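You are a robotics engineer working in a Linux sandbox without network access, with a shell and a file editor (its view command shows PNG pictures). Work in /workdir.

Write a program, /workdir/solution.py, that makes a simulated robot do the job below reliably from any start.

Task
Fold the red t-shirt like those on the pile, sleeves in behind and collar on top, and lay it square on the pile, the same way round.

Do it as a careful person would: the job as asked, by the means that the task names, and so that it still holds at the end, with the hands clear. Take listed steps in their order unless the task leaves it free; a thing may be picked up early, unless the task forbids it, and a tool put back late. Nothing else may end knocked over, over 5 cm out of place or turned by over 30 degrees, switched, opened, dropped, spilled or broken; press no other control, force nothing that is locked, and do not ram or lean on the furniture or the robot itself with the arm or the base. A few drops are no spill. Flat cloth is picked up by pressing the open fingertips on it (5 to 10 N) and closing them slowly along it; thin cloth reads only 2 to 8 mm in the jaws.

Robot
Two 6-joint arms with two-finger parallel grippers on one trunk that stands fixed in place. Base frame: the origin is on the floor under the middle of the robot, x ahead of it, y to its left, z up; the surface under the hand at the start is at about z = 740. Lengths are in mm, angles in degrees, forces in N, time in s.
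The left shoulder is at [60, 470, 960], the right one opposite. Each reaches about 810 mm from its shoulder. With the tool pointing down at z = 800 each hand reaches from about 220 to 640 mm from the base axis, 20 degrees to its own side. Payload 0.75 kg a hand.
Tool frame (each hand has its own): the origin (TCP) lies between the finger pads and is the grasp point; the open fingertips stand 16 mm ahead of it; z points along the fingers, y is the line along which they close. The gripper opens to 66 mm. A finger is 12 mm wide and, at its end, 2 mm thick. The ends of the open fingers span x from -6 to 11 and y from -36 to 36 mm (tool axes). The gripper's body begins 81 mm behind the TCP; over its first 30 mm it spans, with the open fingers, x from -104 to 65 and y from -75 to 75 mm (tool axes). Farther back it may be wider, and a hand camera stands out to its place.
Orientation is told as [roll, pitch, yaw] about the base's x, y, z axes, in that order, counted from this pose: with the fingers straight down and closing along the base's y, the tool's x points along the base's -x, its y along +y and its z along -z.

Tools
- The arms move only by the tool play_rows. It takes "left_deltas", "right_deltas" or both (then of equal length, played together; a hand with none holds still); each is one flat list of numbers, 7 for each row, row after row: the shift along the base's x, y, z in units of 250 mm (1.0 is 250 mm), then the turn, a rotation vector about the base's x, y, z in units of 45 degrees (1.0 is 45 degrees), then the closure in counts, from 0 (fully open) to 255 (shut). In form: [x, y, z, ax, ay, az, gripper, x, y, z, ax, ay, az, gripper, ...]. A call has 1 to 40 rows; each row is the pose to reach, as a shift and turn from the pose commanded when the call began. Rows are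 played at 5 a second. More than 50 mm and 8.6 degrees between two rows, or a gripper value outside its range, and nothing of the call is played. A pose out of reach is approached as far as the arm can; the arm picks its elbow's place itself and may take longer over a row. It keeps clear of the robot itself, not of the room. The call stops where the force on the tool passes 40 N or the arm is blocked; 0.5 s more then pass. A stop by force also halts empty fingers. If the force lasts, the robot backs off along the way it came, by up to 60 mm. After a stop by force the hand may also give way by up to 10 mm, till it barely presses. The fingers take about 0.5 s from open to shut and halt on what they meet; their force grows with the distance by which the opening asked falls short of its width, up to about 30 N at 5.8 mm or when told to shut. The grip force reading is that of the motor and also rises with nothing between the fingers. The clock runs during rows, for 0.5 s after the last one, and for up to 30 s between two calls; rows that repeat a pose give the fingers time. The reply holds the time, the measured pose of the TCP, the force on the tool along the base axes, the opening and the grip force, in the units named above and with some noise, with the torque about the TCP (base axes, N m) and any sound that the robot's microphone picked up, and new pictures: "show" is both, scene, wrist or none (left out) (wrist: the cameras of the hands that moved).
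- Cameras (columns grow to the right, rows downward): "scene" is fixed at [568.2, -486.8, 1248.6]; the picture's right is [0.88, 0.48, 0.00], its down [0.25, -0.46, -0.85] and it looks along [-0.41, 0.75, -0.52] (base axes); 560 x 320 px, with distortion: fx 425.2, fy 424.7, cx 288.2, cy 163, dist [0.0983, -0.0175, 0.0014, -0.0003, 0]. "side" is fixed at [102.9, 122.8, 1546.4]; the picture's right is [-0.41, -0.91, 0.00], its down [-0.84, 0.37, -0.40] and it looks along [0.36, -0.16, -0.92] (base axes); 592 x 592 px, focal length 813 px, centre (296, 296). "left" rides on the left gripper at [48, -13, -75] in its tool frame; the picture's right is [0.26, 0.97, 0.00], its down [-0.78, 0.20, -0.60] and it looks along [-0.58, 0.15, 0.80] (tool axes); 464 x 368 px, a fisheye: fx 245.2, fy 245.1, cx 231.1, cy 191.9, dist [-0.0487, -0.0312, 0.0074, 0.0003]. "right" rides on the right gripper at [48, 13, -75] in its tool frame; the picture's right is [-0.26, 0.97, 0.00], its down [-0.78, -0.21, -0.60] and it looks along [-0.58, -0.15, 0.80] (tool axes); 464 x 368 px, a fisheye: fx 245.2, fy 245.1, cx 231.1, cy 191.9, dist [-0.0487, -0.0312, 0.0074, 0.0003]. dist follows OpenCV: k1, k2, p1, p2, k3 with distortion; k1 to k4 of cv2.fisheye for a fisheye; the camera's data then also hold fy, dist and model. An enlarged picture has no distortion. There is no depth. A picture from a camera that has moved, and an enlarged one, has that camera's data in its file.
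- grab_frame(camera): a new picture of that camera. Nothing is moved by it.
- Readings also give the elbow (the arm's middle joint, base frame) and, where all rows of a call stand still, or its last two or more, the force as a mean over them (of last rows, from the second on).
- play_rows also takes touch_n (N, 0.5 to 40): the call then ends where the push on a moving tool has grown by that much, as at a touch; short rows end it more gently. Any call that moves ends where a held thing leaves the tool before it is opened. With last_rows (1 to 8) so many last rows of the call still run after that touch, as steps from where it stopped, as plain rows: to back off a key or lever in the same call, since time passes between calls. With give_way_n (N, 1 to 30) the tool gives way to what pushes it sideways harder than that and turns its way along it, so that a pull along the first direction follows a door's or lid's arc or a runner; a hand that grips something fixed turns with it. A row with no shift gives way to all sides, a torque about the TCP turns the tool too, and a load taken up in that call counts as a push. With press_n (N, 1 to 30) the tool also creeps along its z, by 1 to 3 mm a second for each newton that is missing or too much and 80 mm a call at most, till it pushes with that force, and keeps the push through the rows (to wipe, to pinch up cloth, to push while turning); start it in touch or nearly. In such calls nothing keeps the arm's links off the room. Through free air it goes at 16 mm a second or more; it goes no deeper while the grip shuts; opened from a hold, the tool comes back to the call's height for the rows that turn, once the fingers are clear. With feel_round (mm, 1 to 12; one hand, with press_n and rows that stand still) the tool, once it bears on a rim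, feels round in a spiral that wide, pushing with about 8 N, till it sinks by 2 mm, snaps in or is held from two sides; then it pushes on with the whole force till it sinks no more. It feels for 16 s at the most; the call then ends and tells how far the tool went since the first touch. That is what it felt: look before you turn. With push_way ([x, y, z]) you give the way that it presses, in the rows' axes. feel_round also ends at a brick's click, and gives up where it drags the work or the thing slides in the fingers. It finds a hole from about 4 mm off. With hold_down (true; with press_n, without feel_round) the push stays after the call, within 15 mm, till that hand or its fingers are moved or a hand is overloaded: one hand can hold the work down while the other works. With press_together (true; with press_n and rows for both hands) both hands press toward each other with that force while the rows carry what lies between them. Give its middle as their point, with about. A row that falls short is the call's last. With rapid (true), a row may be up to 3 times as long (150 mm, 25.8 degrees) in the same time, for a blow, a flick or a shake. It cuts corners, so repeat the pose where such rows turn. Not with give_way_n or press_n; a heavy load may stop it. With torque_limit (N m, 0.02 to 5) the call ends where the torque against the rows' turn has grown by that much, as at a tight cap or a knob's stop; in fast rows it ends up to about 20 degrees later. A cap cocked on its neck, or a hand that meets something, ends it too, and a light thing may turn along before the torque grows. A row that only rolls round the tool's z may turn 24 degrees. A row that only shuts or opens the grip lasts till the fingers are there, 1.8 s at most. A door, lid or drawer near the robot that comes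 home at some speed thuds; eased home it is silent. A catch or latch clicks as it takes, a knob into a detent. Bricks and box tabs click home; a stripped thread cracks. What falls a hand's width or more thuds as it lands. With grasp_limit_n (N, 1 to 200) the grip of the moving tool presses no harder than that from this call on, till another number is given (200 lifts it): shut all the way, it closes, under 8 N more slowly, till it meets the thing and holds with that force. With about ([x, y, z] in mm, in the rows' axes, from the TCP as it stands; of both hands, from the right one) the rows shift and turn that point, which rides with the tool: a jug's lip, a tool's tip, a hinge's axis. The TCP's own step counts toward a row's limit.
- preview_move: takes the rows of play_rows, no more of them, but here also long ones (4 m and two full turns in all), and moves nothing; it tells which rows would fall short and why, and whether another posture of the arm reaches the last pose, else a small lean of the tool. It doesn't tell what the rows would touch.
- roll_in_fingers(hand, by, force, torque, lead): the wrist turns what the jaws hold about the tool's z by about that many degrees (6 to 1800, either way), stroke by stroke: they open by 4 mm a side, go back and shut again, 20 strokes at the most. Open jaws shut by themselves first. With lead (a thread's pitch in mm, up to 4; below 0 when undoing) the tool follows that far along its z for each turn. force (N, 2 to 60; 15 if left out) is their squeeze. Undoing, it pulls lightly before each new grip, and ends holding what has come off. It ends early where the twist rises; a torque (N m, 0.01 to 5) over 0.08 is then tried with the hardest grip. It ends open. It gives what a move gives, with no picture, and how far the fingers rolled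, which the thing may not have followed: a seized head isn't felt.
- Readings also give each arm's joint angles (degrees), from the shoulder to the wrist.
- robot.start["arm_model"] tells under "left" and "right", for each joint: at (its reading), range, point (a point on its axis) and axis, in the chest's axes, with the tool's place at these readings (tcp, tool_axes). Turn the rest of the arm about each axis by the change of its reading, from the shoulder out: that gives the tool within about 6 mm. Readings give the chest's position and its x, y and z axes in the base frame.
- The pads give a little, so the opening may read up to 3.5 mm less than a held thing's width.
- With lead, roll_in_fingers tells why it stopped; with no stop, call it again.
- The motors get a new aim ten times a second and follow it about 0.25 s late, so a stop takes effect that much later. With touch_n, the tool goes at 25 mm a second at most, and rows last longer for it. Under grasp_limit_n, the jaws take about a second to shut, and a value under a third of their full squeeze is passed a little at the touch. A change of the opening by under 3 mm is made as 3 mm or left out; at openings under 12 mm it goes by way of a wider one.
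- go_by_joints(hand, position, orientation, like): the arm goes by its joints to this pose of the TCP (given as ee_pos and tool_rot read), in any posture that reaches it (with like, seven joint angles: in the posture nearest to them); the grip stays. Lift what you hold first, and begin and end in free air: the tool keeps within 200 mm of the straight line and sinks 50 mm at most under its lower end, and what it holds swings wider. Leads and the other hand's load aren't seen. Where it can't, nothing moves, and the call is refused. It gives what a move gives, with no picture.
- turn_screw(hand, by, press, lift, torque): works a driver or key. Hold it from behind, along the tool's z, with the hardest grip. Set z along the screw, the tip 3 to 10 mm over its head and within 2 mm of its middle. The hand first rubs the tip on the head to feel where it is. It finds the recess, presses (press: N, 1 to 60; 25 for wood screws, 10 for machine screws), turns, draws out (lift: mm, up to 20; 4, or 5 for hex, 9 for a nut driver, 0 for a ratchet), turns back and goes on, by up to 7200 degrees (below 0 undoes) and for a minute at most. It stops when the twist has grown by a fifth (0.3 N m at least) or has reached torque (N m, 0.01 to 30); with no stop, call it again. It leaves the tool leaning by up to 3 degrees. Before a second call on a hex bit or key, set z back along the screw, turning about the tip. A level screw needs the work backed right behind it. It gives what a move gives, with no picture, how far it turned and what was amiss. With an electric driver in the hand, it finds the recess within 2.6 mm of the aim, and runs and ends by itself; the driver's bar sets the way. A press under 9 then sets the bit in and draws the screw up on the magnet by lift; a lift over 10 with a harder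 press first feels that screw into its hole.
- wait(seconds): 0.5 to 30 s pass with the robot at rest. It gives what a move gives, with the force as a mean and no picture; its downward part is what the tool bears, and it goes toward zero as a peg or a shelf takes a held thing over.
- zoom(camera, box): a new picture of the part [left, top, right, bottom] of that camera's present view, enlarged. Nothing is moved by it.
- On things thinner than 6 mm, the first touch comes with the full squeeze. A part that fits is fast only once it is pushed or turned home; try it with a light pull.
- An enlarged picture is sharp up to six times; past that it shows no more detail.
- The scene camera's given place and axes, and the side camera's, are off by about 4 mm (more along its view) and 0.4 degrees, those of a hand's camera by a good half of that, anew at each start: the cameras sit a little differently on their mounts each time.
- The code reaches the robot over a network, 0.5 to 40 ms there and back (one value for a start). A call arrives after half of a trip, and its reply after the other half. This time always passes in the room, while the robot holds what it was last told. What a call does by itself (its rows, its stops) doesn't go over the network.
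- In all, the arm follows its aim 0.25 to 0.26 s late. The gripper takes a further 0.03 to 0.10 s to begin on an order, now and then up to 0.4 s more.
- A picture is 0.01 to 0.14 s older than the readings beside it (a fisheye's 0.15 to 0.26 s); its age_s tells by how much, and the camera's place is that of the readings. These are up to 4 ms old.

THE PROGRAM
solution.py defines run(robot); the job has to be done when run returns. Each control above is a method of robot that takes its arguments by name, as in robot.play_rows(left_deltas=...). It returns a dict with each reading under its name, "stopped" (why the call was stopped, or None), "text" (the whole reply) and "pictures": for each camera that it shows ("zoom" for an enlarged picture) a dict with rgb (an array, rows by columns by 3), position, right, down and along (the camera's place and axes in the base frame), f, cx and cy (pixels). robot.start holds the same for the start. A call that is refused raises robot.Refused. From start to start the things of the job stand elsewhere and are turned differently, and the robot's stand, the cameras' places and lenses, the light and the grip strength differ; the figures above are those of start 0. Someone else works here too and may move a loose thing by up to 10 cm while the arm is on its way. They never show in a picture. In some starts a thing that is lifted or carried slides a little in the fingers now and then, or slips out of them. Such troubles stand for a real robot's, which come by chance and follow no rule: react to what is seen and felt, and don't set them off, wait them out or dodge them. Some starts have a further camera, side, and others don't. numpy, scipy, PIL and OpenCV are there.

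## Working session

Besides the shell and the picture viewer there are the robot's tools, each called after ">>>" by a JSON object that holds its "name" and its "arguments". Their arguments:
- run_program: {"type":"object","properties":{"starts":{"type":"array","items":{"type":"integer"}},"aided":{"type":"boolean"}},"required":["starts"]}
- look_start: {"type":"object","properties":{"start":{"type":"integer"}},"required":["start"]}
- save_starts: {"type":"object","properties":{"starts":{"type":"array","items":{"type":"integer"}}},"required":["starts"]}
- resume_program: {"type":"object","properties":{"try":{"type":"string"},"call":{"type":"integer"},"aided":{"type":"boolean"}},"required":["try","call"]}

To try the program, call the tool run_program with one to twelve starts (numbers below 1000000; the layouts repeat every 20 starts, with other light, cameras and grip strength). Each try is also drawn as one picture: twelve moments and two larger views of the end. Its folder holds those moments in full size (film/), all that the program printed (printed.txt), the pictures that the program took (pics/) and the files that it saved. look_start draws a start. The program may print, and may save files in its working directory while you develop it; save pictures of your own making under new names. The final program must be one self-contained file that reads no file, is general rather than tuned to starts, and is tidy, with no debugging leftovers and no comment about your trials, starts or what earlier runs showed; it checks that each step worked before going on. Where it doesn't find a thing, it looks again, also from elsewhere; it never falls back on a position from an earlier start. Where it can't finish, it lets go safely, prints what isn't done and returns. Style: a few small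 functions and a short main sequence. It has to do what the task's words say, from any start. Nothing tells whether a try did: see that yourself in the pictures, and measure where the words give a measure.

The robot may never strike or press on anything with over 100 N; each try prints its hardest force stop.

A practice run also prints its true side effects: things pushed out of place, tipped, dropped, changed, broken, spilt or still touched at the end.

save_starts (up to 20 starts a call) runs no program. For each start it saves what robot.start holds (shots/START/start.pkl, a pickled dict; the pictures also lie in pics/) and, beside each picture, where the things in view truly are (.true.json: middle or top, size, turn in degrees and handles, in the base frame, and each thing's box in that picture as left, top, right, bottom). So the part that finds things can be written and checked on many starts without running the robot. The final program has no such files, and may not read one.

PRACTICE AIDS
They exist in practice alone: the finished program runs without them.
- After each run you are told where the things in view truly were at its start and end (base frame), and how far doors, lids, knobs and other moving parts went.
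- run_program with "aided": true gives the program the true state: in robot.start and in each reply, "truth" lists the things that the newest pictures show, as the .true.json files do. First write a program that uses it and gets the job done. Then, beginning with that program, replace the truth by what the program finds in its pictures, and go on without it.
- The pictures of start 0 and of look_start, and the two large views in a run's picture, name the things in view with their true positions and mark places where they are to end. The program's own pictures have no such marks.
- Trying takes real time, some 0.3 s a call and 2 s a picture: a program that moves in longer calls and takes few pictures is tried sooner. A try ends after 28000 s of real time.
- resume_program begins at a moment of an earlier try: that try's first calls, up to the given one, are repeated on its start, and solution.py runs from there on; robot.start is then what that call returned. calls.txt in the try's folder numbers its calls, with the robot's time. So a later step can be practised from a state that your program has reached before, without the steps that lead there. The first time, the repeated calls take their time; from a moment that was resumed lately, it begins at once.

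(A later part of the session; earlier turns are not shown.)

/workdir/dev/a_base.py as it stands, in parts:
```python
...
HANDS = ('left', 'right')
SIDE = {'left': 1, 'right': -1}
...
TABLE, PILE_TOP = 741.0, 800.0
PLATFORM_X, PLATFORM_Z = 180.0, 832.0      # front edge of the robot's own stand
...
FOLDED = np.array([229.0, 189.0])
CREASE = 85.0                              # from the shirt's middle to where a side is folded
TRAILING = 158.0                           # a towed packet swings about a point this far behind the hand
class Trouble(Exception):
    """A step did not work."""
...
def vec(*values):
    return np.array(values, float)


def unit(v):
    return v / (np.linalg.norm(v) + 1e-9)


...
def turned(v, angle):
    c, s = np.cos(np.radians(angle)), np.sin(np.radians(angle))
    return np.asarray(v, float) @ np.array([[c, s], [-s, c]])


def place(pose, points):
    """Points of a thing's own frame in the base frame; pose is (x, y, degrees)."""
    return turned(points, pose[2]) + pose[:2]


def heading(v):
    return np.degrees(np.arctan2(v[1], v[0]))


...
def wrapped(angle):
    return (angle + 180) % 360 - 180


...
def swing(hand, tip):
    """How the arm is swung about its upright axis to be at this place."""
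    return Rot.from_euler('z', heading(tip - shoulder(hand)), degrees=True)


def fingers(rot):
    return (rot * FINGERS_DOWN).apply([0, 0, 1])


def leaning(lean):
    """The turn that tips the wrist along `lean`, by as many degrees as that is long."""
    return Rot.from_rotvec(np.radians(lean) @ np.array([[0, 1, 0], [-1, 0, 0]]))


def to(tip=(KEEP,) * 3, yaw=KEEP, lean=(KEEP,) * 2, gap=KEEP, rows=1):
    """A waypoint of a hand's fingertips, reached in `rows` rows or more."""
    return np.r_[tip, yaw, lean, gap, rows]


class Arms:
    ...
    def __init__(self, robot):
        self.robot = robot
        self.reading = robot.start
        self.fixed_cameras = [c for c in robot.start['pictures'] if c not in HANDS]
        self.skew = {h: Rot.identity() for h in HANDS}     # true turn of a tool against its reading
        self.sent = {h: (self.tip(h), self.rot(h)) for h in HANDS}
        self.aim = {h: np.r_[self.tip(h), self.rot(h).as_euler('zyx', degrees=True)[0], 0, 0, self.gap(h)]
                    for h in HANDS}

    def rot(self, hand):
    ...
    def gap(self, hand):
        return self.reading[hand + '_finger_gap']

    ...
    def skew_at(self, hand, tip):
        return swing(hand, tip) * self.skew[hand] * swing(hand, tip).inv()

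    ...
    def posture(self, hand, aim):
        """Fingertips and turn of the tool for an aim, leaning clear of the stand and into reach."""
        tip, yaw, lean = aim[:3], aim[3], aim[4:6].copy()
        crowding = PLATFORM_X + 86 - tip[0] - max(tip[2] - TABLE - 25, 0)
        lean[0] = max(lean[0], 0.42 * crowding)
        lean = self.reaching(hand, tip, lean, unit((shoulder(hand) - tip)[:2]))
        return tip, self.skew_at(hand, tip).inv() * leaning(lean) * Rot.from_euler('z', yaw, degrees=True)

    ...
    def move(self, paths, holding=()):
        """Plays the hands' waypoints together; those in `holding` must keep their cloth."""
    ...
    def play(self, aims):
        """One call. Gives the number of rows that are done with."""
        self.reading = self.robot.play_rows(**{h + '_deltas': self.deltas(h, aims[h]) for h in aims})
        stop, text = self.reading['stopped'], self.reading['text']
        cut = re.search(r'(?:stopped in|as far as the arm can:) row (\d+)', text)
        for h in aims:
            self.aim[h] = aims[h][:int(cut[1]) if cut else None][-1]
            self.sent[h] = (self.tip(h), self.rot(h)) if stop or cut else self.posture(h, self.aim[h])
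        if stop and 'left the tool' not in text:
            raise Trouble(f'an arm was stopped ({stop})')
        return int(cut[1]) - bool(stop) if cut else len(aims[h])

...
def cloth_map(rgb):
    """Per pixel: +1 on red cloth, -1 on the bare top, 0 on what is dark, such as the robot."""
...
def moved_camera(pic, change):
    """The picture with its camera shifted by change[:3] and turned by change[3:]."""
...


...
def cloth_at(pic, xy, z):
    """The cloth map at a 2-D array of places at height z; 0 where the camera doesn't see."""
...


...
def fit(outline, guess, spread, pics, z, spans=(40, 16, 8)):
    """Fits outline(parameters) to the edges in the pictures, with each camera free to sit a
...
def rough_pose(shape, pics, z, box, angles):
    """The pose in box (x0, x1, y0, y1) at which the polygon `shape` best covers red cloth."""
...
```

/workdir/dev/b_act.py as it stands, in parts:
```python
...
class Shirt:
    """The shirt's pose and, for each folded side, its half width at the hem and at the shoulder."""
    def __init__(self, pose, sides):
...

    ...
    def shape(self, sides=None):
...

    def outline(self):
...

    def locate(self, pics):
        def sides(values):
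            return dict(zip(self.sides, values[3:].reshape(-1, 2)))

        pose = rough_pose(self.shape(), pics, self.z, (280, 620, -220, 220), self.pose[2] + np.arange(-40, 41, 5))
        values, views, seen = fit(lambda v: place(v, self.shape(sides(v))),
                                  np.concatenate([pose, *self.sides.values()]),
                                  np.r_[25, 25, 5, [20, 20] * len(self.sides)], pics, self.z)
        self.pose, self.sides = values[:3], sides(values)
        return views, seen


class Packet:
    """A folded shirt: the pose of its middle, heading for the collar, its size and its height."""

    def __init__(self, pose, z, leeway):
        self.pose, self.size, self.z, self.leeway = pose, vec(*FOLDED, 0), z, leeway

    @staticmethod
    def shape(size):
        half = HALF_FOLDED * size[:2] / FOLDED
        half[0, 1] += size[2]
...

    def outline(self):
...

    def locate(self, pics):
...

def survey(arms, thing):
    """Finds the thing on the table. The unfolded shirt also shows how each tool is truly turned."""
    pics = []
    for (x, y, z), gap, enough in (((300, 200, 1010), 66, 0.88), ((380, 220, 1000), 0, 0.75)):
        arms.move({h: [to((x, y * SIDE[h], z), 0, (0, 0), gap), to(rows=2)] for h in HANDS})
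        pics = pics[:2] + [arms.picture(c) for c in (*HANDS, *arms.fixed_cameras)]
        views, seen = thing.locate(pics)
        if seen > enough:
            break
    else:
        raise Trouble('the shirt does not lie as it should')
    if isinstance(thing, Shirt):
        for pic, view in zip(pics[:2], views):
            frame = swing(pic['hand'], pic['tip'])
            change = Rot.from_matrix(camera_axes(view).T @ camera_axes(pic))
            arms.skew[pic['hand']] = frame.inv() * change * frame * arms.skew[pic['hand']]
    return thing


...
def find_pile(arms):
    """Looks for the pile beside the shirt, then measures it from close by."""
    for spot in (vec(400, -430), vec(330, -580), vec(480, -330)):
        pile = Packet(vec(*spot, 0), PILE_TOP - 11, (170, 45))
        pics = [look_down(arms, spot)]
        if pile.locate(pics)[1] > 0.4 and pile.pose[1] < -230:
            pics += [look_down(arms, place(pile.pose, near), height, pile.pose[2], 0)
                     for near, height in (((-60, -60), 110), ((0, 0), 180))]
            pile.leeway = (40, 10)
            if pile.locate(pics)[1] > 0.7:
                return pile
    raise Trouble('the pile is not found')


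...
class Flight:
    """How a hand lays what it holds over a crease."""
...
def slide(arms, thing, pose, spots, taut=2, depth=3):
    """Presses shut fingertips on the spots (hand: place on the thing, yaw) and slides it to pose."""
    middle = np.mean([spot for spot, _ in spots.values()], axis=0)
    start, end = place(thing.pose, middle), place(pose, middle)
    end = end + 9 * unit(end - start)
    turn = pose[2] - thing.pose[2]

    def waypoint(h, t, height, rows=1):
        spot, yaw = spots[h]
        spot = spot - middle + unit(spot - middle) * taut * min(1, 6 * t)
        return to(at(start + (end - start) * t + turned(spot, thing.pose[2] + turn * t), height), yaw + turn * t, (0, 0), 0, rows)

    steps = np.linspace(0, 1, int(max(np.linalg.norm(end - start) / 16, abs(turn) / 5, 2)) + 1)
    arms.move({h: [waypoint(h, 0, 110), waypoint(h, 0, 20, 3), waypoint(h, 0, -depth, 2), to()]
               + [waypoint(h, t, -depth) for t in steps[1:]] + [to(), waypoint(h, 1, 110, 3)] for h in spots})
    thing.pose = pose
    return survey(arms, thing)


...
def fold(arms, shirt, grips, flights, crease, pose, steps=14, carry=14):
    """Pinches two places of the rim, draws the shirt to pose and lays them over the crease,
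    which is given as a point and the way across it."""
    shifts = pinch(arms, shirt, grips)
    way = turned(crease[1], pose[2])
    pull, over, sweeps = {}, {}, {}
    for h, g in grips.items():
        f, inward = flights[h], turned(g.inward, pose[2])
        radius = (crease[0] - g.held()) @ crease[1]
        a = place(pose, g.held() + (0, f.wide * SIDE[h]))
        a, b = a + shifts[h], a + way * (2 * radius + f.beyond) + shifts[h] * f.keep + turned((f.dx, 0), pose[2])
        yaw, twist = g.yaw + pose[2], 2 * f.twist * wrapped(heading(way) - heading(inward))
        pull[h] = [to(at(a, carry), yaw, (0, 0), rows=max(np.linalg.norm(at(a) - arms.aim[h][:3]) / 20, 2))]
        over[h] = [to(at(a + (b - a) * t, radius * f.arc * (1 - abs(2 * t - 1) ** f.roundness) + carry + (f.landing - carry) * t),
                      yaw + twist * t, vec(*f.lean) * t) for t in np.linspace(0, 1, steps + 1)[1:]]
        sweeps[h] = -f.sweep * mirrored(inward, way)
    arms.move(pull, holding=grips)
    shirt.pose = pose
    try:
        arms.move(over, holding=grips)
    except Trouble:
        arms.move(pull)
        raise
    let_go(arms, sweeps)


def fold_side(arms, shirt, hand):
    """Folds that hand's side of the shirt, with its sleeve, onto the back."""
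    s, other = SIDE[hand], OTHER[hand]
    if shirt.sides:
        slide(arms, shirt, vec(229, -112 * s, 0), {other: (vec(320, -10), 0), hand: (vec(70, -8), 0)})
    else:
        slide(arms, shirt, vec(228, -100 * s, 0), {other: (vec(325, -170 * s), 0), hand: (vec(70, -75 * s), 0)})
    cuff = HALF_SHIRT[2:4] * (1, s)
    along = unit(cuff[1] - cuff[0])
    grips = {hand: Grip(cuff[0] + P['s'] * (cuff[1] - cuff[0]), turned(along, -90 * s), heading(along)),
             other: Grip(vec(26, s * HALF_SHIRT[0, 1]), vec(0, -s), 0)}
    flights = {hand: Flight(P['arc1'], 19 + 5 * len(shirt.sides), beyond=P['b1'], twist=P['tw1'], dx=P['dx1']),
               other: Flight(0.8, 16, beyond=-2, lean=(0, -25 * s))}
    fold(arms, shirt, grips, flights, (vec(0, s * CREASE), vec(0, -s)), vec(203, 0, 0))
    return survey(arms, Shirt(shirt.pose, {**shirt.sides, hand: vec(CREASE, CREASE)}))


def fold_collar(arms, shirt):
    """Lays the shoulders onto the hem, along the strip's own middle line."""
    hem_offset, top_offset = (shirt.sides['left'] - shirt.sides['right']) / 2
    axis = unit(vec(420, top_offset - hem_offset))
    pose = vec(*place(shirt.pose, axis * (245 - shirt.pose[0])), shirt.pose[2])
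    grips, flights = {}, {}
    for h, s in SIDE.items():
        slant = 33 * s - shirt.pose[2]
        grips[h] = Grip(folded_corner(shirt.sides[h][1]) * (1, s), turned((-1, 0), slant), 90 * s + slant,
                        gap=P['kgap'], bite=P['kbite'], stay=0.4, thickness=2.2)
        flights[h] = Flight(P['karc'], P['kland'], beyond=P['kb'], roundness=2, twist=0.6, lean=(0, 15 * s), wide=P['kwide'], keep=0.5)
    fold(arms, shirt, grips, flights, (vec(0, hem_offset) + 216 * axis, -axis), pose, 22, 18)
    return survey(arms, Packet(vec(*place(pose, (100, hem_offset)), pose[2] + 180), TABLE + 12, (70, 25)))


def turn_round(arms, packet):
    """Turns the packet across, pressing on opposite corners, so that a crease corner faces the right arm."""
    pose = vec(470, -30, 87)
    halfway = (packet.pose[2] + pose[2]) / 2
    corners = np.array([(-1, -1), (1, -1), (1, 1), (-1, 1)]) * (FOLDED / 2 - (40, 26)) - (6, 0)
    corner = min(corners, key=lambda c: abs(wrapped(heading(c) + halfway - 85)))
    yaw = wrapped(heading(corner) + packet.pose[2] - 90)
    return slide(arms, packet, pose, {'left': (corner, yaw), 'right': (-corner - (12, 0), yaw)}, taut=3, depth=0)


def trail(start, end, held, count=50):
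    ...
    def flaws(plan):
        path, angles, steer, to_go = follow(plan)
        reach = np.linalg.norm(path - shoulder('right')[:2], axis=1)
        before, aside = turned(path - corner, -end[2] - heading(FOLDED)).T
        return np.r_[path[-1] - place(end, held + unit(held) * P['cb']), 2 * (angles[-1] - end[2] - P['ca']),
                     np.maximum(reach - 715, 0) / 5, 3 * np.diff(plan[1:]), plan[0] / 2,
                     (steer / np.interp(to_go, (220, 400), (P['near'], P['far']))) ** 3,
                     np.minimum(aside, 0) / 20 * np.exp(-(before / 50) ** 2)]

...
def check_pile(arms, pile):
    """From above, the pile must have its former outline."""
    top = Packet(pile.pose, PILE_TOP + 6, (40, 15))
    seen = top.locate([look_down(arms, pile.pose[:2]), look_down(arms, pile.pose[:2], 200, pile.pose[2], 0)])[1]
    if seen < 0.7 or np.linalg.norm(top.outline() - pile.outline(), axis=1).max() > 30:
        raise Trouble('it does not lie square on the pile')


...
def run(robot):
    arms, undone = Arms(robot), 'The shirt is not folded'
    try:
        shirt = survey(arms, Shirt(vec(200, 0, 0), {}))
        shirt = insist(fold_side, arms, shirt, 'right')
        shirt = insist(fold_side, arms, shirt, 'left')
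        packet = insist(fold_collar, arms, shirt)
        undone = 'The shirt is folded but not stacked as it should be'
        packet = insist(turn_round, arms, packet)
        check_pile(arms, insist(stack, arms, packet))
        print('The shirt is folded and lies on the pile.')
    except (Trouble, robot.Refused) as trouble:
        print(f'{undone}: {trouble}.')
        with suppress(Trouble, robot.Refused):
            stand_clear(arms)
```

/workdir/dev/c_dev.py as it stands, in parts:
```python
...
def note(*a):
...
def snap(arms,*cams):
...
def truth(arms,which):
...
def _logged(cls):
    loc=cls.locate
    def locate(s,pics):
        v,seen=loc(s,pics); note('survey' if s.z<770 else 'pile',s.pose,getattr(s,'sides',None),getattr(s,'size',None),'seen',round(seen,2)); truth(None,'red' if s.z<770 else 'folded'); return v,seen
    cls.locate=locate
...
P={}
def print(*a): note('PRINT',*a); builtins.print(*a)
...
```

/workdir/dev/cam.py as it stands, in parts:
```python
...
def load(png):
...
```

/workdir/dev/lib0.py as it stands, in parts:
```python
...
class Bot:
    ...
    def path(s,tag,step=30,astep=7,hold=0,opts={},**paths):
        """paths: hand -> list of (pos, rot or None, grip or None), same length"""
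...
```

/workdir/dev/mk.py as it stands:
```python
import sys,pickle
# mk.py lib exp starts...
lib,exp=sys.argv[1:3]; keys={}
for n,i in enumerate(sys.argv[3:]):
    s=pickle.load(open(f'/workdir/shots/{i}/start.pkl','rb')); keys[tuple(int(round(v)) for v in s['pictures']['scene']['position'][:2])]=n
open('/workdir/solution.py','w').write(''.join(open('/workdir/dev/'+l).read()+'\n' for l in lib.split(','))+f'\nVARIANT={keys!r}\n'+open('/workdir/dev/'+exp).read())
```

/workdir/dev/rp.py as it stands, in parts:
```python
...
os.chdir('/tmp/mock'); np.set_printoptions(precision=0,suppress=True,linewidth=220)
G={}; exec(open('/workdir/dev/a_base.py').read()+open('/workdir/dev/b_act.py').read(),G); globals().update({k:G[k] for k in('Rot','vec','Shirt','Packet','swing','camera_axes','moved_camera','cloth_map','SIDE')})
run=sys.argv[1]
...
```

```bash
cd /workdir/dev; python3 - <<'E'
a=open('a_base.py').read()
a=a.replace('''        self.sent = {h: (self.tip(h), self.rot(h)) for h in HANDS}
        self.aim = {h: np.r_[self.tip(h), self.rot(h).as_euler('zyx', degrees=True)[0], 0, 0, self.gap(h)]
                    for h in HANDS}
''','''        self.sent, self.aim = {}, {}
        for h in HANDS:
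            self.take_stock(h, self.gap(h))

    def take_stock(self, hand, gap):
        """Takes the measured pose for the commanded one."""
        tip, rot = self.sent[hand] = self.tip(hand), self.rot(hand)
        rot = self.skew_at(hand, tip) * rot
        wrist = -fingers(rot)
        lean = unit(wrist[:2]) * np.degrees(np.arccos(min(wrist[2], 1)))
        self.aim[hand] = np.r_[tip, np.degrees((leaning(lean).inv() * rot).as_rotvec()[2]), lean, gap]
''')
a=a.replace('''        tip, yaw, lean = aim[:3], aim[3], aim[4:6].copy()
        crowding = PLATFORM_X + 86 - tip[0] - max(tip[2] - TABLE - 25, 0)
''','''        tip, yaw, lean = vec(max(aim[0], PLATFORM_X + 20), *aim[1:3]), aim[3], aim[4:6].copy()
        crowding = PLATFORM_X + 86 - tip[0] - max(tip[2] - TABLE - 25, 0) / 2
''')
a=a.replace('''            self.sent[h] = (self.tip(h), self.rot(h)) if stop or cut else self.posture(h, self.aim[h])
''','''            self.sent[h] = self.posture(h, self.aim[h])
            if stop or cut:
                self.take_stock(h, self.aim[h][6])
''')
a=a.replace("CREASE = 85.0 ","CREASE = 84.0 ")
open('a_base.py','w').write(a)
b=open('b_act.py').read()
b=b.replace('''        before, aside = turned(path - corner, -end[2] - heading(FOLDED)).T
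        return np.r_[path[-1] - place(end, held + unit(held) * P['cb']), 2 * (angles[-1] - end[2] - P['ca']),''',
'''        before, aside = turned(path - corner, -end[2] - heading(FOLDED)).T
        swing_aloft = 0.22 * (np.interp(-270, -to_go, angles) - end[2]) - 8.5
        return np.r_[path[-1] - place(end, held + unit(held) * P['cb']), 2 * (angles[-1] - swing_aloft - end[2]),''')
b=b.replace('''    top = Packet(pile.pose, PILE_TOP + 6, (40, 15))''','''    top = Packet(pile.pose, PILE_TOP + 16, (40, 15))''')
b=b.replace('''    if seen < 0.7 or np.linalg.norm(top.outline() - pile.outline(), axis=1).max() > 30:''','''    overhang = abs(turned(top.outline() - pile.pose[:2], -pile.pose[2])) - FOLDED / 2
    note('overhang', overhang.max(0))
    if seen < 0.6 or overhang.max() > 25:''')
b=b.replace('''    arms.move({h: [waypoint(h, 0, 110), waypoint(h, 0, 20, 3), waypoint(h, 0, -depth, 2), to()]
               + [waypoint(h, t, -depth) for t in steps[1:]] + [to(), waypoint(h, 1, 110, 3)] for h in spots})
    thing.pose = pose
    return survey(arms, thing)
''','''    paths = {h: [waypoint(h, 0, 110), waypoint(h, 0, 20, 3), waypoint(h, 0, -depth, 2), to()]
             + [waypoint(h, t, -depth) for t in steps[1:]] + [to(), waypoint(h, 1, 110, 3)] for h in spots}
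    thing.pose = (thing.pose + pose) / 2
    arms.move(paths)
    miss = survey(arms, thing).pose - pose
    if np.linalg.norm(miss[:2]) > 55 or abs(miss[2]) > 15:
        raise Trouble('the shirt did not follow the fingers')
    return thing
''')
b=b.replace("TABLE + 12, (70, 25))","TABLE + 12, (130, 55))")
b=b.replace("(FOLDED / 2 - (40, 26))","(FOLDED / 2 - (42, 32))").replace("taut=3, depth=0)","taut=3, depth=1)")
b=b.replace("other: Flight(0.8, 16, beyond=-2,","other: Flight(0.8, 16, beyond=0,")
b=b.replace("axis * (245 - shirt.pose[0]))","axis * (245 - shirt.pose[0]) * P['pull'])")
b=b.replace('''    try:
        arms.move(over, holding=grips)
''','''    try:
        if steps == 22:
            snap(arms, 'side'); truth(arms, 'red')
            for i, j in ((0, 11), (11, 15)):
                arms.move({h: over[h][i:j] for h in over}, holding=grips)
                snap(arms, 'left', 'right', 'side'); truth(arms, 'red')
                note('PEEK', [np.degrees(arms.skew[h].as_rotvec()).tolist() for h in HANDS], [arms.tip(h).tolist() for h in HANDS])
            over = {h: over[h][15:] for h in over}
        arms.move(over, holding=grips)
''')
open('b_act.py','w').write(b)
E
cat rp.py pt.py | head -60; cat cam.py | head -40
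```

```text
import sys,glob,re,os,copy,numpy as np
from cam import load
os.chdir('/tmp/mock'); np.set_printoptions(precision=0,suppress=True,linewidth=220)
G={}; exec(open('/workdir/dev/a_base.py').read()+open('/workdir/dev/b_act.py').read(),G); globals().update({k:G[k] for k in('Rot','vec','Shirt','Packet','swing','camera_axes','moved_camera','cloth_map','SIDE')})
run=sys.argv[1]
for st in sys.argv[2:]:
    d=f'/workdir/runs/{run}_start{st}/'; fs=sorted(glob.glob(d+'pics/*.png')); k=[i for i,f in enumerate(fs) if f.endswith('side.png')][1:]
    logs=[l for l in open(d+'log.txt') if l.startswith('survey')]; skew={h:Rot.identity() for h in SIDE}; out=[]; prev=None
    for n,(i,l) in enumerate(zip(k,logs)):
        pics=[]
        for f in fs[i-3:i]:
            p=load(f); h=f.split('_')[-1][:-4]; p={k:(np.array(v) if isinstance(v,list) else v) for k,v in p.items()}
            if h in SIDE:
                tip=vec(300,200*SIDE[h],1010); p.update(hand=h,tip=tip); p=moved_camera(p,np.r_[0,0,0,(swing(h,tip)*skew[h]*swing(h,tip).inv()).as_rotvec()])
            p['map']=cloth_map(p['rgb']); pics.append(p)
        pose=vec(*map(float,re.search(r'\[(.*?)\]',l)[1].split()))
        def make(n):
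            if n>=5: return Packet(pose+(8,8,3),753,(70,25))
            t=Shirt(); t.sides={h:vec(85,85) for h in ('right','left')[:(0,0,1,1,2)[n]]}; return t
        t=make(n); views,seen=t.locate(pics); alt=''
        if n in(1,3): alt=f' next{make(n+1).locate(pics)[1]:.2f}'
        if n in(2,4): alt=f' prev{make(n-1).locate(pics)[1]:.2f}'
        if n==4: q=Packet(vec(340,0,180),753,(70,25)); alt+=f' next{q.locate(pics)[1]:.2f}'
        if n==5: alt=f' prev{make(4).locate(pics)[1]:.2f}'
        out.append(f"{float(l.split()[-1]):.2f}/{seen:.2f}{t.pose-pose}{alt}")
        if n<5:
            for p,v in zip(pics[:2],views):
                fr=swing(p['hand'],p['tip']); skew[p['hand']]=fr.inv()*Rot.from_matrix(camera_axes(v).T@camera_axes(p))*fr*skew[p['hand']]
    print(st,' | '.join(out).replace('-0.','0').replace('. ',' ').replace('.]',']'),flush=True)
import numpy as np,cv2,os,time
os.chdir('/tmp/mock')
G={}; exec(open('/workdir/solution.py').read(),G); P=G['P']; place=G['place']; vec=G['vec']; turned=G['turned']
import sys
piles=eval(sys.argv[1]) if len(sys.argv)>1 else [p for p in [(383,-409,-30),(456,-419,-23),(462,-462,-17),(449,-423,-5)] for _ in range(3)]
ims=[]
R=np.array([(-114,-95),(114,-95),(114,95),(-114,95.)])
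for pl,v in zip(piles,G['VAR']):
    P.update(G['BASE']); P.update(v); held=vec(-79,-62); st=vec(470,-35,90); pl=vec(*pl); t0=time.time()
    tips,ang=G['trail'](st,pl,held); tips=np.array(tips); im=np.full((330,400,3),255,np.uint8); f=lambda p:np.int32(np.c_[(150-np.atleast_2d(p)[:,1])/2,(860-np.atleast_2d(p)[:,0])/2])
    cv2.polylines(im,[f(place(pl,R))],True,(0,0,255),2); cv2.polylines(im,[f(place(st,R))],True,(0,160,0),1); k=P['k']
    for j in (np.argmax(tips[:,2]>761),k): cv2.polylines(im,[f(tips[j,:2]+turned(R-held,ang[j]))],True,(0,160,0),1)
    for t in tips: cv2.circle(im,tuple(f(t[:2])[0].tolist()),2,(int((t[2]-741)*1.9),0,0),-1)
    print(pl,'steer',P['steer'][::5].round(),'turn@corner',round(ang[k]-pl[2]),'end',(turned(tips[-1,:2]-pl[:2],-pl[2])).round(),round(ang[-1]-pl[2],1),'reach',np.linalg.norm(tips[:,:2]-(60,-470),axis=1).max().round(),round(time.time()-t0,2)); ims.append(im)
cv2.imwrite('/workdir/dev/m1.png',np.vstack([np.hstack(ims[i:i+3]) for i in (0,3,6,9)]))
import numpy as np, cv2, pickle, json
from PIL import Image
def project(pic, P):
    P=np.asarray(P,float)
    R=np.array([pic['right'],pic['down'],pic['along']],float)
    c=(P-np.asarray(pic['position'],float))@R.T
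    z=c[...,2]; model=pic.get('model'); fx=pic['f']; fy=pic.get('fy',fx)
    if model=='fisheye':
        r=np.hypot(c[...,0],c[...,1])+1e-9
        th=np.arctan2(r,z); k=pic['dist']; t2=th*th
        d=th*(1+t2*(k[0]+t2*(k[1]+t2*(k[2]+t2*k[3]))))
        x=c[...,0]/r*d; y=c[...,1]/r*d; ok=th<1.2
    else:
        zz=np.maximum(z,1e-3); x=c[...,0]/zz; y=c[...,1]/zz; r2=x*x+y*y; ok=(z>1)&(r2<1.5)
        if model=='radial':
            k1,k2,p1,p2,k3=pic['dist']; g=1+r2*(k1+r2*(k2+r2*k3))
            x,y=x*g+2*p1*x*y+p2*(r2+2*x*x), y*g+p1*(r2+2*y*y)+2*p2*x*y
    u=fx*x+pic['cx']; v=fy*y+pic['cy']
    return np.stack([np.where(ok,u,-1e4),np.where(ok,v,-1e4)],-1)
def topview(pic,z=742,x0=100,x1=750,y0=-620,y1=350,s=1.0):
    # row 0 = x1 (far), col 0 = y1 (left)
    xs=np.arange(x1,x0,-s); ys=np.arange(y1,y0,-s)
    X,Y=np.meshgrid(xs,ys,indexing='ij')
    uv=project(pic,np.stack([X,Y,np.full_like(X,z)],-1)).astype(np.float32)-0.5
    return cv2.remap(np.ascontiguousarray(pic['rgb']),uv[...,0],uv[...,1],cv2.INTER_LINEAR)
def grid(im,x0=100,x1=750,y0=-620,y1=350,s=1.0,step=100):
    im=im.copy()
    for x in range(int(np.ceil(x0/step))*step,int(x1),step):
        r=int((x1-x)/s); cv2.line(im,(0,r),(im.shape[1],r),(0,255,255),1); cv2.putText(im,str(x),(2,r-2),0,0.4,(0,255,255))
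    for y in range(int(np.ceil(y0/step))*step,int(y1),step):
        c=int((y1-y)/s); cv2.line(im,(c,0),(c,im.shape[0]),(0,255,255),1); cv2.putText(im,str(y),(c+2,12),0,0.4,(0,255,255))
    return im
def load(png):
    d=json.load(open(png[:-4]+'.json')); d['rgb']=np.array(Image.open(png).convert('RGB')); return d
def start(i): return pickle.load(open(f'/workdir/shots/{i}/start.pkl','rb'))
```

```bash
cd /workdir/dev; cat > rw.py <<'E'
import sys,glob,re,os,numpy as np
from cam import load
os.chdir('/tmp/mock'); np.set_printoptions(precision=0,suppress=True,linewidth=220)
G={}; exec(open('/workdir/dev/a_base.py').read()+open('/workdir/dev/b_act.py').read(),G); globals().update({k:G[k] for k in('Rot','vec','Shirt','Packet','swing','camera_axes','moved_camera','cloth_map','SIDE')})
for dd in sys.argv[1:]:
    d=f'/workdir/runs/{dd}/'; fs=sorted(glob.glob(d+'pics/*.png')); k=[i for i,f in enumerate(fs) if f.endswith('side.png')][1:]
    L=open(d+'log.txt').read().split('\n'); idx=[i for i,l in enumerate(L) if l.startswith('survey')]; out=[]
    skew={h:Rot.from_rotvec(np.radians(np.array(re.search(r'skew \[(.*?)\]',[l for l in L if l.startswith('pinch '+h)][-1])[1].split(),float))) for h in SIDE}
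    for i,j in zip(k,idx):
        l=L[j]
        if not re.match(r'survey \[[^\]]*\] None',l) or float(l.split()[-1])<0.5: continue
        second=' 380.' in L[j-1]+L[j-2]; pics=[]
        for f in fs[i-3:i]:
            p=load(f); h=f.split('_')[-1][:-4]; p={k:(np.array(v) if isinstance(v,list) else v) for k,v in p.items()}
            if h in SIDE:
                tip=vec(380,220*SIDE[h],1000) if second else vec(300,200*SIDE[h],1010); p.update(hand=h,tip=tip); p=moved_camera(p,np.r_[0,0,0,(swing(h,tip)*skew[h]*swing(h,tip).inv()).as_rotvec()])
            p['map']=cloth_map(p['rgb']); pics.append(p)
        pose=vec(*map(float,re.search(r'\[(.*?)\]',l)[1].split())); r=[]
        for off in ((0,0,0),(70,-10,-48),(-70,10,48)):
            t=Packet(pose+off,753,(130,55)); s=t.locate(pics)[1]; r.append(f'{(t.pose-pose)[2]:.0f}/{s:.2f}')
        out.append(f'{pose[2]:.0f}{"b" if second else ""}: '+' '.join(r))
    print(dd,' | '.join(out),flush=True)
E
timeout 550 python3 rw.py $(cd ../runs; ls -d 017* 016*)
```

```text
016_start10 179: 48/0.56 -54/0.45 99/0.71 | 93: -1/0.67 -1/0.65 53/0.45
016_start12 185: 0/0.85 0/0.85 0/0.85 | 90: 1/0.76 1/0.76 1/0.76
016_start15 184: 1/0.91 1/0.89 1/0.91 | 85: 3/0.73 2/0.75 3/0.75
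016_start17 178: -0/0.87 -0/0.93 -0/0.89 | 92: -1/0.80 -1/0.78 -1/0.80
016_start30 185: -0/0.98 0/0.98 0/0.98 | 91: 3/0.87 3/0.85 3/0.87
016_start32 184: -1/0.85 -1/0.85 -1/0.85 | 92: 1/0.75 1/0.75 1/0.75
016_start35 180: 0/1.00 0/1.00 0/1.00 | 86: -0/0.73 0/0.73 0/0.73
016_start37 
016_start50 184: -0/0.95 -0/0.95 -0/0.95 | 94: 2/0.80 1/0.78 1/0.78
016_start52 184: 0/0.96 0/0.98 0/0.96 | 87: -0/0.93 -94/0.78 86/0.76
016_start55 181: 0/1.00 -97/0.80 1/1.00 | 86: 0/1.00 -92/0.84 1/1.00
016_start57 182: 0/1.00 -89/1.00 89/0.98 | 92: -1/0.56 -2/0.60 13/0.58
017_start0 179: -0/0.98 -89/0.98 89/0.98 | 88: 1/0.89 0/0.89 0/0.87
017_start1 183: 0/0.91 0/0.91 0/0.91 | 91: -0/0.80 -1/0.80 -0/0.80
017_start11 184: -0/0.95 -0/0.95 -0/0.93 | 94: 1/0.73 1/0.75 1/0.75
017_start13 186: 0/0.85 0/0.84 0/0.85 | 90: 0/0.75 -0/0.75 1/0.75
017_start14 185: -0/0.98 -0/0.98 -0/0.98 | 91: 1/0.78 1/0.78 1/0.78 | 90b: -1/0.93 -88/0.96 93/0.91
017_start16 185: 0/1.00 1/1.00 1/1.00 | 91: -0/0.75 -0/0.75 -0/0.75
017_start18 182: 1/0.95 1/0.95 1/0.95 | 95: 0/0.76 1/0.76 1/0.76
017_start2 183: 0/1.00 -89/1.00 0/1.00 | 90: -1/0.84 -2/0.82 -1/0.82
017_start5 183: -0/1.00 -90/1.00 -0/1.00 | 92: -0/0.69 -1/0.73 -1/0.73 | 91b: -1/0.98 -0/0.98 -0/0.98
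017_start6 180: 0/1.00 0/1.00 0/1.00 | 90: -1/0.87 -1/0.87 -1/0.87
017_start8 179: -0/0.91 -0/0.91 -0/0.91 | 89: 0/0.82 0/0.82 0/0.82
017_start9 184: -0/0.96 -0/0.96 -0/0.96
```

```bash
cd /workdir/dev; python3 - <<'E'
b=open('b_act.py').read()
old=b[b.index("    def locate(self, pics):\n        (x, y, angle), (far, turn)"):b.index("def survey(")]
new='''    def locate(self, pics):
        (x, y, angle), (far, turn) = self.pose, self.leeway
        pose = rough_pose(self.shape(self.size), pics, self.z, (x - far, x + far, y - far, y + far),
                          angle + np.arange(-turn, turn + 1, 5))
        pose[2] = angle + wrapped(pose[2] + self.quarter_turns(pose, pics) * 90 - angle)
        values, views, seen = fit(lambda v: place(v, self.shape(v[3:])), np.r_[pose, self.size],
                                  vec(25, 25, 5, 15, 15, 8), pics, self.z, (24, 12, 8))
        self.pose, self.size = values[:3], values[3:]
        return views, seen

    def quarter_turns(self, pose, pics):
        """A packet is nearly square, but its print lies away from the collar: how far pose is off."""
        grid = np.dstack(np.meshgrid(*[np.arange(-84, 85, 3.0)] * 2))
        grid = grid[np.linalg.norm(grid, axis=2) < 85][None]
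        printed = sum(cloth_at(pic, place(pose, grid), self.z) < -0.3 for pic in pics)
        middle = (printed @ grid[0])[0] / (printed.sum() + 20)
        P['print'] = middle, printed.sum()
        return round(heading(-middle) / 90) if np.linalg.norm(middle) > 12 else 0


'''
b=b.replace(old,new)
open('b_act.py','w').write(b)
r=open('rw.py').read()
r=r.replace("G={};","G={'P':{}};").replace("r.append(f'{(t.pose-pose)[2]:.0f}/{s:.2f}')","r.append(f'{(t.pose-pose)[2]:.0f}/{s:.2f}'+(str(G['P']['print'][0])+str(G['P']['print'][1]) if off[0]==0 else ''))")
open('rw.py','w').write(r)
E
timeout 550 python3 rw.py $(cd ../runs; ls -d 017* 016*)
```

```text
016_start10 179: -41/0.53[-4. 39.]1445 -54/0.45 3/0.80 | 93: -1/0.67[-42.  -3.]972 -1/0.65 -42/0.45
016_start12 185: 0/0.85[-30.   8.]1770 0/0.85 0/0.85 | 90: 1/0.76[-44.  11.]867 1/0.76 1/0.76
016_start15 184: 1/0.91[-29.   1.]1911 1/0.89 1/0.91 | 85: 3/0.73[-40.  15.]967 2/0.75 3/0.75
016_start17 178: -0/0.87[-29.  12.]1921 -0/0.93 -0/0.89 | 92: -1/0.80[-39.  13.]1260 -1/0.78 -1/0.80
016_start30 185: -0/0.98[-27.   5.]1837 0/0.98 0/0.98 | 91: 3/0.87[-33.  -0.]871 3/0.85 3/0.87
016_start32 184: -1/0.85[-36.   6.]1575 -1/0.85 -1/0.85 | 92: 1/0.75[-43.  11.]896 1/0.75 1/0.75
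016_start35 180: 0/1.00[-34.   0.]1787 0/1.00 0/1.00 | 86: -0/0.73[-43.   6.]719 0/0.73 0/0.73
016_start37 
016_start50 184: -0/0.95[-23.  -2.]2115 -0/0.95 -0/0.95 | 94: 2/0.80[-34.  19.]620 1/0.78 1/0.78
016_start52 184: 0/0.96[-32.   6.]1631 0/0.98 0/0.96 | 87: -0/0.93[-43.  10.]870 -0/0.95 -2/0.75
016_start55 181: 0/1.00[-34.  -3.]1622 0/1.00 1/1.00 | 86: 0/1.00[-36.   8.]1311 -0/0.98 1/1.00
016_start57 182: 0/1.00[-27.   1.]1799 -0/1.00 -0/1.00 | 92: -1/0.56[-40.   1.]1111 -2/0.60 13/0.58
017_start0 179: -0/0.98[-27.   6.]1995 -0/1.00 -1/1.00 | 88: 1/0.89[-32.  14.]849 0/0.89 0/0.87
017_start1 183: 0/0.91[-24.   3.]2049 0/0.91 0/0.91 | 91: -0/0.80[-38.  13.]818 -1/0.80 -0/0.80
017_start11 184: -0/0.95[-29.   6.]1821 -0/0.95 -0/0.93 | 94: 1/0.73[-44.   9.]741 1/0.75 1/0.75
017_start13 186: 0/0.85[-28.   3.]1999 0/0.84 0/0.85 | 90: 0/0.75[-43.  15.]901 -0/0.75 1/0.75
017_start14 185: -0/0.98[-30.   2.]1787 -0/0.98 -0/0.98 | 91: 1/0.78[-39.   8.]764 1/0.78 1/0.78 | 90b: -1/0.93[-32.   3.]1537 1/0.95 1/0.93
017_start16 185: 0/1.00[-25.   1.]1993 1/1.00 1/1.00 | 91: -0/0.75[-37.  12.]1057 -0/0.75 -0/0.75
017_start18 182: 1/0.95[-25.   9.]1885 1/0.95 1/0.95 | 95: 0/0.76[-28.  12.]1085 1/0.76 1/0.76
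017_start2 183: 0/1.00[-23.  -3.]2047 0/1.00 0/1.00 | 90: -1/0.84[-38.  -6.]1116 -2/0.82 -1/0.82
017_start5 183: -0/1.00[-13.   6.]1989 0/1.00 -0/1.00 | 92: -0/0.69[-41.  14.]761 -1/0.73 -1/0.73 | 91b: -1/0.98[-31.   1.]1623 -0/0.98 -0/0.98
017_start6 180: 0/1.00[-30.  -2.]1868 0/1.00 0/1.00 | 90: -1/0.87[-42.  -1.]846 -1/0.87 -1/0.87
017_start8 179: -0/0.91[-25.  -1.]2027 -0/0.91 -0/0.91 | 89: 0/0.82[-33.  19.]789 0/0.82 0/0.82
017_start9 184: -0/0.96[-24.   9.]1708 -0/0.96 -0/0.96
```

```bash
cd /workdir/dev; python3 - <<'E'
b=open('b_act.py').read()
old=b[b.index("    def locate(self, pics):\n        (x, y, angle), (far, turn)"):b.index("def survey(")]
new='''    def locate(self, pics, anywhere=False):
        (x, y, angle), (far, turn) = self.pose, (190, 45) if anywhere else (70, 25)
        pose = rough_pose(self.shape(self.size), pics, self.z, (x - far, x + far, y - far, y + far),
                          angle + np.arange(-turn, turn + 1, 5))
        views, seen = self.refine(pose, pics)
        if anywhere and self.quarter_turns(views):
            return self.refine(self.pose + (0, 0, 90 * self.quarter_turns(views)), pics)
        return views, seen

    def refine(self, pose, pics):
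        values, views, seen = fit(lambda v: place(v, self.shape(v[3:])), np.r_[pose, FOLDED, 0],
                                  vec(25, 25, 5, 15, 15, 8), pics, self.z, (24, 12, 8))
        self.pose, self.size = values[:3], values[3:]
        return views, seen

    def quarter_turns(self, pics):
        """A packet is nearly square, but its print lies away from the collar: how far the pose is off."""
        grid = np.dstack(np.meshgrid(*[np.arange(-81, 82, 3.0)] * 2))
        out = np.linalg.norm(grid, axis=2)
        printed = sum(cloth_at(pic, place(self.pose, grid), self.z) < 0 for pic in pics) * (out > 50) * (out < 82)
        middle = np.tensordot(printed, grid) / (printed.sum() + 40)
        P['print'] = middle, printed.sum()
        return round(heading(-middle) / 90) if np.linalg.norm(middle) > 20 else 0


'''
b=b.replace(old,new)
b=b.replace('''    def __init__(self, pose, z, leeway):
        self.pose, self.size, self.z, self.leeway = pose, vec(*FOLDED, 0), z, leeway''','''    def __init__(self, pose, z):
        self.pose, self.size, self.z = pose, vec(*FOLDED, 0), z''')
b=b.replace('''    def locate(self, pics):
        def sides(values):''','''    def locate(self, pics, anywhere=False):
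        def sides(values):''')
b=b.replace("self.pose[2] + np.arange(-40, 41, 5))","self.pose[2] + np.arange(-30, 31, 5) * (1 + anywhere))")
b=b.replace("def survey(arms, thing):","def survey(arms, thing, anywhere=False):").replace("views, seen = thing.locate(pics)","views, seen = thing.locate(pics, anywhere)")
b=b.replace("PILE_TOP - 11, (170, 45))","PILE_TOP - 11)").replace("if pile.locate(pics)[1] > 0.4","if pile.locate(pics, anywhere=True)[1] > 0.4").replace("            pile.leeway = (40, 10)\n","")
b=b.replace("TABLE + 12, (130, 55))","TABLE + 12)").replace("PILE_TOP + 16, (40, 15))","PILE_TOP + 16)")
b=b.replace('''    paths = {h: [waypoint(h, 0, 110), waypoint(h, 0, 20, 3), waypoint(h, 0, -depth, 2), to()]
             + [waypoint(h, t, -depth) for t in steps[1:]] + [to(), waypoint(h, 1, 110, 3)] for h in spots}
    thing.pose = (thing.pose + pose) / 2
    arms.move(paths)
''','''    arms.move({h: [waypoint(h, 0, 110), waypoint(h, 0, 20, 3), waypoint(h, 0, -depth, 2), to()]
               + [waypoint(h, t, -depth) for t in steps[1:]] + [to(), waypoint(h, 1, 110, 3)] for h in spots})
    thing.pose = pose
''')
b=b.replace("            survey(arms, thing)\n    return step","            survey(arms, thing, anywhere=True)\n    return step")
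b=b.replace("shirt = survey(arms, Shirt(vec(200, 0, 0), {}))","shirt = survey(arms, Shirt(vec(200, 0, 0), {}), anywhere=True)")
open('b_act.py','w').write(b)
c=open('c_dev.py').read()
c=c.replace("def locate(s,pics):\n        v,seen=loc(s,pics);","def locate(s,pics,anywhere=False):\n        v,seen=loc(s,pics,anywhere);")
open('c_dev.py','w').write(c)
r=open('rw.py').read()
r=r.replace("for off in ((0,0,0),(70,-10,-48),(-70,10,48)):","for off in ((0,0,0),(150,-10,-97),(-70,10,48)):").replace("t=Packet(pose+off,753,(130,55)); s=t.locate(pics)[1]","t=Packet(pose+off,753); s=t.locate(pics,True)[1]")
r=r.replace("    print(dd,",'''    pl=[l for l in L if l.startswith('pile')]
    if pl:
        j=k[len(idx)-1] if not any('seen 0.0' in L[q] for q in idx) else k[len(idx)-3]
        f=[f for f in fs[j+1:] if f.endswith('right.png')][0]; p={k:(np.array(v) if isinstance(v,list) else v) for k,v in load(f).items()}; tip=vec(466,-430,1001); h='right'
        p.update(hand=h,tip=tip); p=moved_camera(p,np.r_[0,0,0,(swing(h,tip)*skew[h]*swing(h,tip).inv()).as_rotvec()]); p['map']=cloth_map(p['rgb'])
        t=Packet(vec(400,-430,0),789); s=t.locate([p],True)[1]; out.append(f"PILE {t.pose} {s:.2f} {G['P']['print']}")
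    print(dd,''')
open('rw.py','w').write(r)
E
timeout 570 python3 rw.py $(cd ../runs; ls -d 017* 016*)
```

```text
016_start10 179: -50/0.44[-16.  51.]612 -0/0.82 -2/0.82 | 93: -1/0.67[-62.  -2.]553 -46/0.24 -38/0.42 | PILE [ 382. -419.  -29.] 1.00 (array([-56.,   2.]), np.int64(177))
016_start12 185: 0/0.85[-59.   2.]645 0/0.87 0/0.85 | 90: 1/0.76[-58.   5.]401 -1/0.76 1/0.76 | PILE [ 457. -425.  -23.] 0.95 (array([-56.,   1.]), np.int64(183))
016_start15 184: 1/0.91[-57.   3.]671 1/0.91 1/0.91 | 85: 3/0.73[-56.   6.]479 2/0.75 3/0.75 | PILE [ 453. -423.   -5.] 0.89 (array([-51.,   5.]), np.int64(202))
016_start17 178: -0/0.87[-52.   8.]784 -0/0.91 -0/0.84 | 92: -1/0.80[-47.   3.]798 -1/0.80 -1/0.80 | PILE [ 465. -461.  -18.] 0.91 (array([-57.,  -0.]), np.int64(203))
016_start30 185: -0/0.98[-61.  -2.]629 -1/1.00 0/0.98 | 91: 3/0.87[-56.  -5.]459 3/0.85 3/0.87 | PILE [ 383. -414.  -29.] 1.00 (array([-56.,   1.]), np.int64(182))
016_start32 184: -1/0.85[-54.   5.]613 -1/0.85 -1/0.85 | 92: 1/0.75[-53.  10.]461 0/0.73 1/0.75 | PILE [ 452. -423.  -23.] 0.93 (array([-56.,   1.]), np.int64(183))
016_start35 180: 0/1.00[-61.  -1.]642 0/1.00 0/1.00 | 86: -0/0.73[-54.   1.]464 -0/0.73 0/0.73 | PILE [ 453. -425.   -6.] 0.87 (array([-45.,  11.]), np.int64(230))
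016_start37 
016_start50 184: -0/0.95[-58.  -2.]660 -0/0.95 -0/0.95 | 94: 2/0.80[-55.   2.]324 1/0.78 1/0.78 | PILE [ 386. -413.  -30.] 1.00 (array([-56.,   2.]), np.int64(199))
016_start52 184: 0/0.96[-60.  -3.]550 -1/0.98 0/0.96 | 87: -0/0.93[-62.   0.]461 -1/0.95 -0/0.82 | PILE [ 459. -426.  -23.] 0.93 (array([-56.,   1.]), np.int64(184))
016_start55 181: 0/1.00[-60.  -1.]524 0/1.00 1/1.00 | 86: 0/1.00[-53.   1.]753 0/1.00 1/1.00 | PILE [ 452. -421.   -5.] 0.87 (array([-45.,  11.]), np.int64(224))
016_start57 182: 0/1.00[-60.  -4.]646 0/1.00 0/1.00 | 92: -1/0.56[-52. -14.]617 19/0.53 13/0.58 | PILE [ 462. -463.  -18.] 0.93 (array([-57.,   0.]), np.int64(211))
017_start0 179: -0/0.98[-61.  -4.]630 -0/1.00 -0/1.00 | 88: 1/0.89[-60.   5.]374 -0/0.91 0/0.87 | PILE [ 414. -402.    1.] 0.91 (array([-53.,   2.]), np.int64(188))
017_start1 183: 0/0.91[-57.   2.]789 0/0.91 0/0.91 | 91: -0/0.80[-49.   4.]497 -1/0.78 -0/0.80 | PILE [ 371. -450.    6.] 0.96 (array([-56.,   2.]), np.int64(179))
017_start11 184: -0/0.95[-55.   4.]555 -1/0.95 -0/0.93 | 94: 1/0.73[-59.  -2.]308 -51/0.42 1/0.75 | PILE [ 404. -446.   29.] 0.98 (array([-56.,   1.]), np.int64(187))
017_start13 186: 0/0.85[-58.   1.]711 0/0.84 0/0.85 | 90: 0/0.75[-58.   0.]411 -0/0.75 1/0.75 | PILE [ 382. -452.   27.] 1.00 (array([-56.,   1.]), np.int64(180))
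017_start14 185: -0/0.98[-58.  -2.]605 -0/0.98 -0/0.98 | 91: 1/0.78[-56.   2.]403 0/0.80 1/0.78 | 90b: -1/0.93[-61.   3.]467 -0/0.95 -0/0.96 | PILE [ 445. -407.  -23.] 0.91 (array([-45.,  15.]), np.int64(235))
017_start16 185: 0/1.00[-57.  -0.]678 0/1.00 1/1.00 | 91: -0/0.75[-58.   5.]529 -0/0.75 -0/0.75 | PILE [ 442. -392.  -10.] 0.89 (array([-51.,   5.]), np.int64(208))
017_start18 182: 1/0.95[-54.   5.]696 1/0.95 1/0.95 | 95: 0/0.76[-58.   5.]400 15/0.45 1/0.76 | PILE [ 306. -369.    1.] 0.58 (array([-2., -1.]), np.int64(2))
017_start2 183: 0/1.00[-59.  -1.]709 0/1.00 0/1.00 | 90: -1/0.84[-57. -11.]565 -2/0.82 -1/0.82 | PILE [ 307. -350.    1.] 0.56 (array([0., 0.]), np.int64(0))
017_start5 183: -0/1.00[-50.   8.]685 -0/1.00 -0/1.00 | 92: -0/0.69[-47.   1.]514 -50/0.29 -1/0.73 | 91b: -1/0.98[-56.   7.]591 -0/0.98 -0/0.98 | PILE [ 393. -402.   -8.] 0.95 (array([-56.,   1.]), np.int64(185))
017_start6 180: 0/1.00[-60.  -0.]667 0/1.00 0/1.00 | 90: -1/0.87[-59.  -2.]462 21/0.40 -1/0.87 | PILE [ 342. -374.   -5.] 0.69 (array([-54.,  -0.]), np.int64(174))
017_start8 179: -0/0.91[-54.   0.]705 -0/0.91 -0/0.91 | 89: 0/0.82[-43.   9.]464 -65/0.31 0/0.82 | PILE [ 346. -362.   -7.] 0.69 (array([-56.,   1.]), np.int64(192))
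017_start9 184: -0/0.96[-56.  -1.]655 -0/0.96 -0/0.96
```

```bash
cd /workdir; cat > dev/e14.py <<'E'
BASE=dict(s=0.84,arc1=0.65,b1=-4,tw1=1,dx1=0,kgap=52,kbite=38,karc=0.95,kland=32,kb=24,kwide=4,pull=1,
  ctilt=10,cland=14,cb=14,near=19,far=62,h0=103,ch=127,cpeak=0.5)
S=[dict(),dict(s=0.78,tw1=1.3),dict(tw1=1.3)]
T=[dict(),dict(pull=0),dict(karc=0.85),dict(pull=0,karc=0.85)]
VAR=[dict(S[i%3],**T[i%4]) for i in range(12)]
E
python3 dev/mk.py a_base.py,b_act.py,c_dev.py e14.py 2 18 14 10 12 17 9 11 3 4 7 15; cd dev; for s in 2 18 14; do timeout 300 python3 mock.py $s | tail -3; done; python3 pt.py "[(305,-353,1),(307,-377,1),(442,-400,-24),(383,-409,-30),(456,-419,-23),(462,-462,-17),(342,-442,16),(404,-440,27),(430,-405,3),(390,-422,-27),(404,-438,-18),(355,-356,-8)]"
```

```text
CRASH
2 time 0 calls 0 pile [ 305. -353.    1.]
CRASH
18 time 0 calls 0 pile [ 307. -377.    1.]
CRASH
14 time 0 calls 0 pile [ 442. -400.  -24.]
[ 305. -353.    1.] steer [ 71.  34. -30. -67. -77. -72. -39. -11.  -4. -10.] turn@corner 8 end [-90. -71.] -6.4 reach 718.0 0.04
[ 307. -377.    1.] steer [-21. -41. -51. -48. -36. -23. -20. -20. -21. -21.] turn@corner 37 end [-91. -71.] 0.9 reach 588.0 0.05
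[ 442. -400.  -24.] steer [ 71.  23. -19. -26. -34. -82. -58. -32. -25. -27.] turn@corner 49 end [-92. -73.] 2.6 reach 723.0 0.05
[ 383. -409.  -30.] steer [ 47.  17. -14. -28. -43. -76. -58. -30. -20. -21.] turn@corner 34 end [-91. -71.] -0.5 reach 719.0 0.05
[ 456. -419.  -23.] steer [ 69.  24. -19. -25. -32. -77. -56. -33. -25. -27.] turn@corner 50 end [-92. -73.] 3.4 reach 725.0 0.04
[ 462. -462.  -17.] steer [ 58.  23. -16. -26. -34. -69. -50. -30. -23. -25.] turn@corner 46 end [-91. -72.] 2.3 reach 720.0 0.04
[ 342. -442.   16.] steer [-33. -37. -39. -35. -27. -17. -14. -15. -17. -18.] turn@corner 25 end [-90. -70.] -2.1 reach 586.0 0.05
[ 404. -440.   27.] steer [-33. -35. -34. -29. -22. -15. -14. -15. -17. -17.] turn@corner 24 end [-90. -70.] -2.2 reach 586.0 0.06
[ 430. -405.    3.] steer [ 70.  40. -15. -55. -70. -60. -32. -21. -19. -21.] turn@corner 34 end [-91. -71.] -0.3 reach 719.0 0.04
[ 390. -422.  -27.] steer [ 47.  18. -14. -28. -43. -75. -55. -29. -20. -21.] turn@corner 33 end [-91. -71.] -0.4 reach 719.0 0.04
[ 404. -438.  -18.] steer [ 49.  21. -11. -33. -50. -71. -47. -26. -19. -21.] turn@corner 34 end [-91. -71.] -0.2 reach 719.0 0.04
[ 355. -356.   -8.] steer [ 72.  36. -20. -60. -76. -70. -38. -21. -17. -19.] turn@corner 30 end [-91. -71.] -1.7 reach 720.0 0.04
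```

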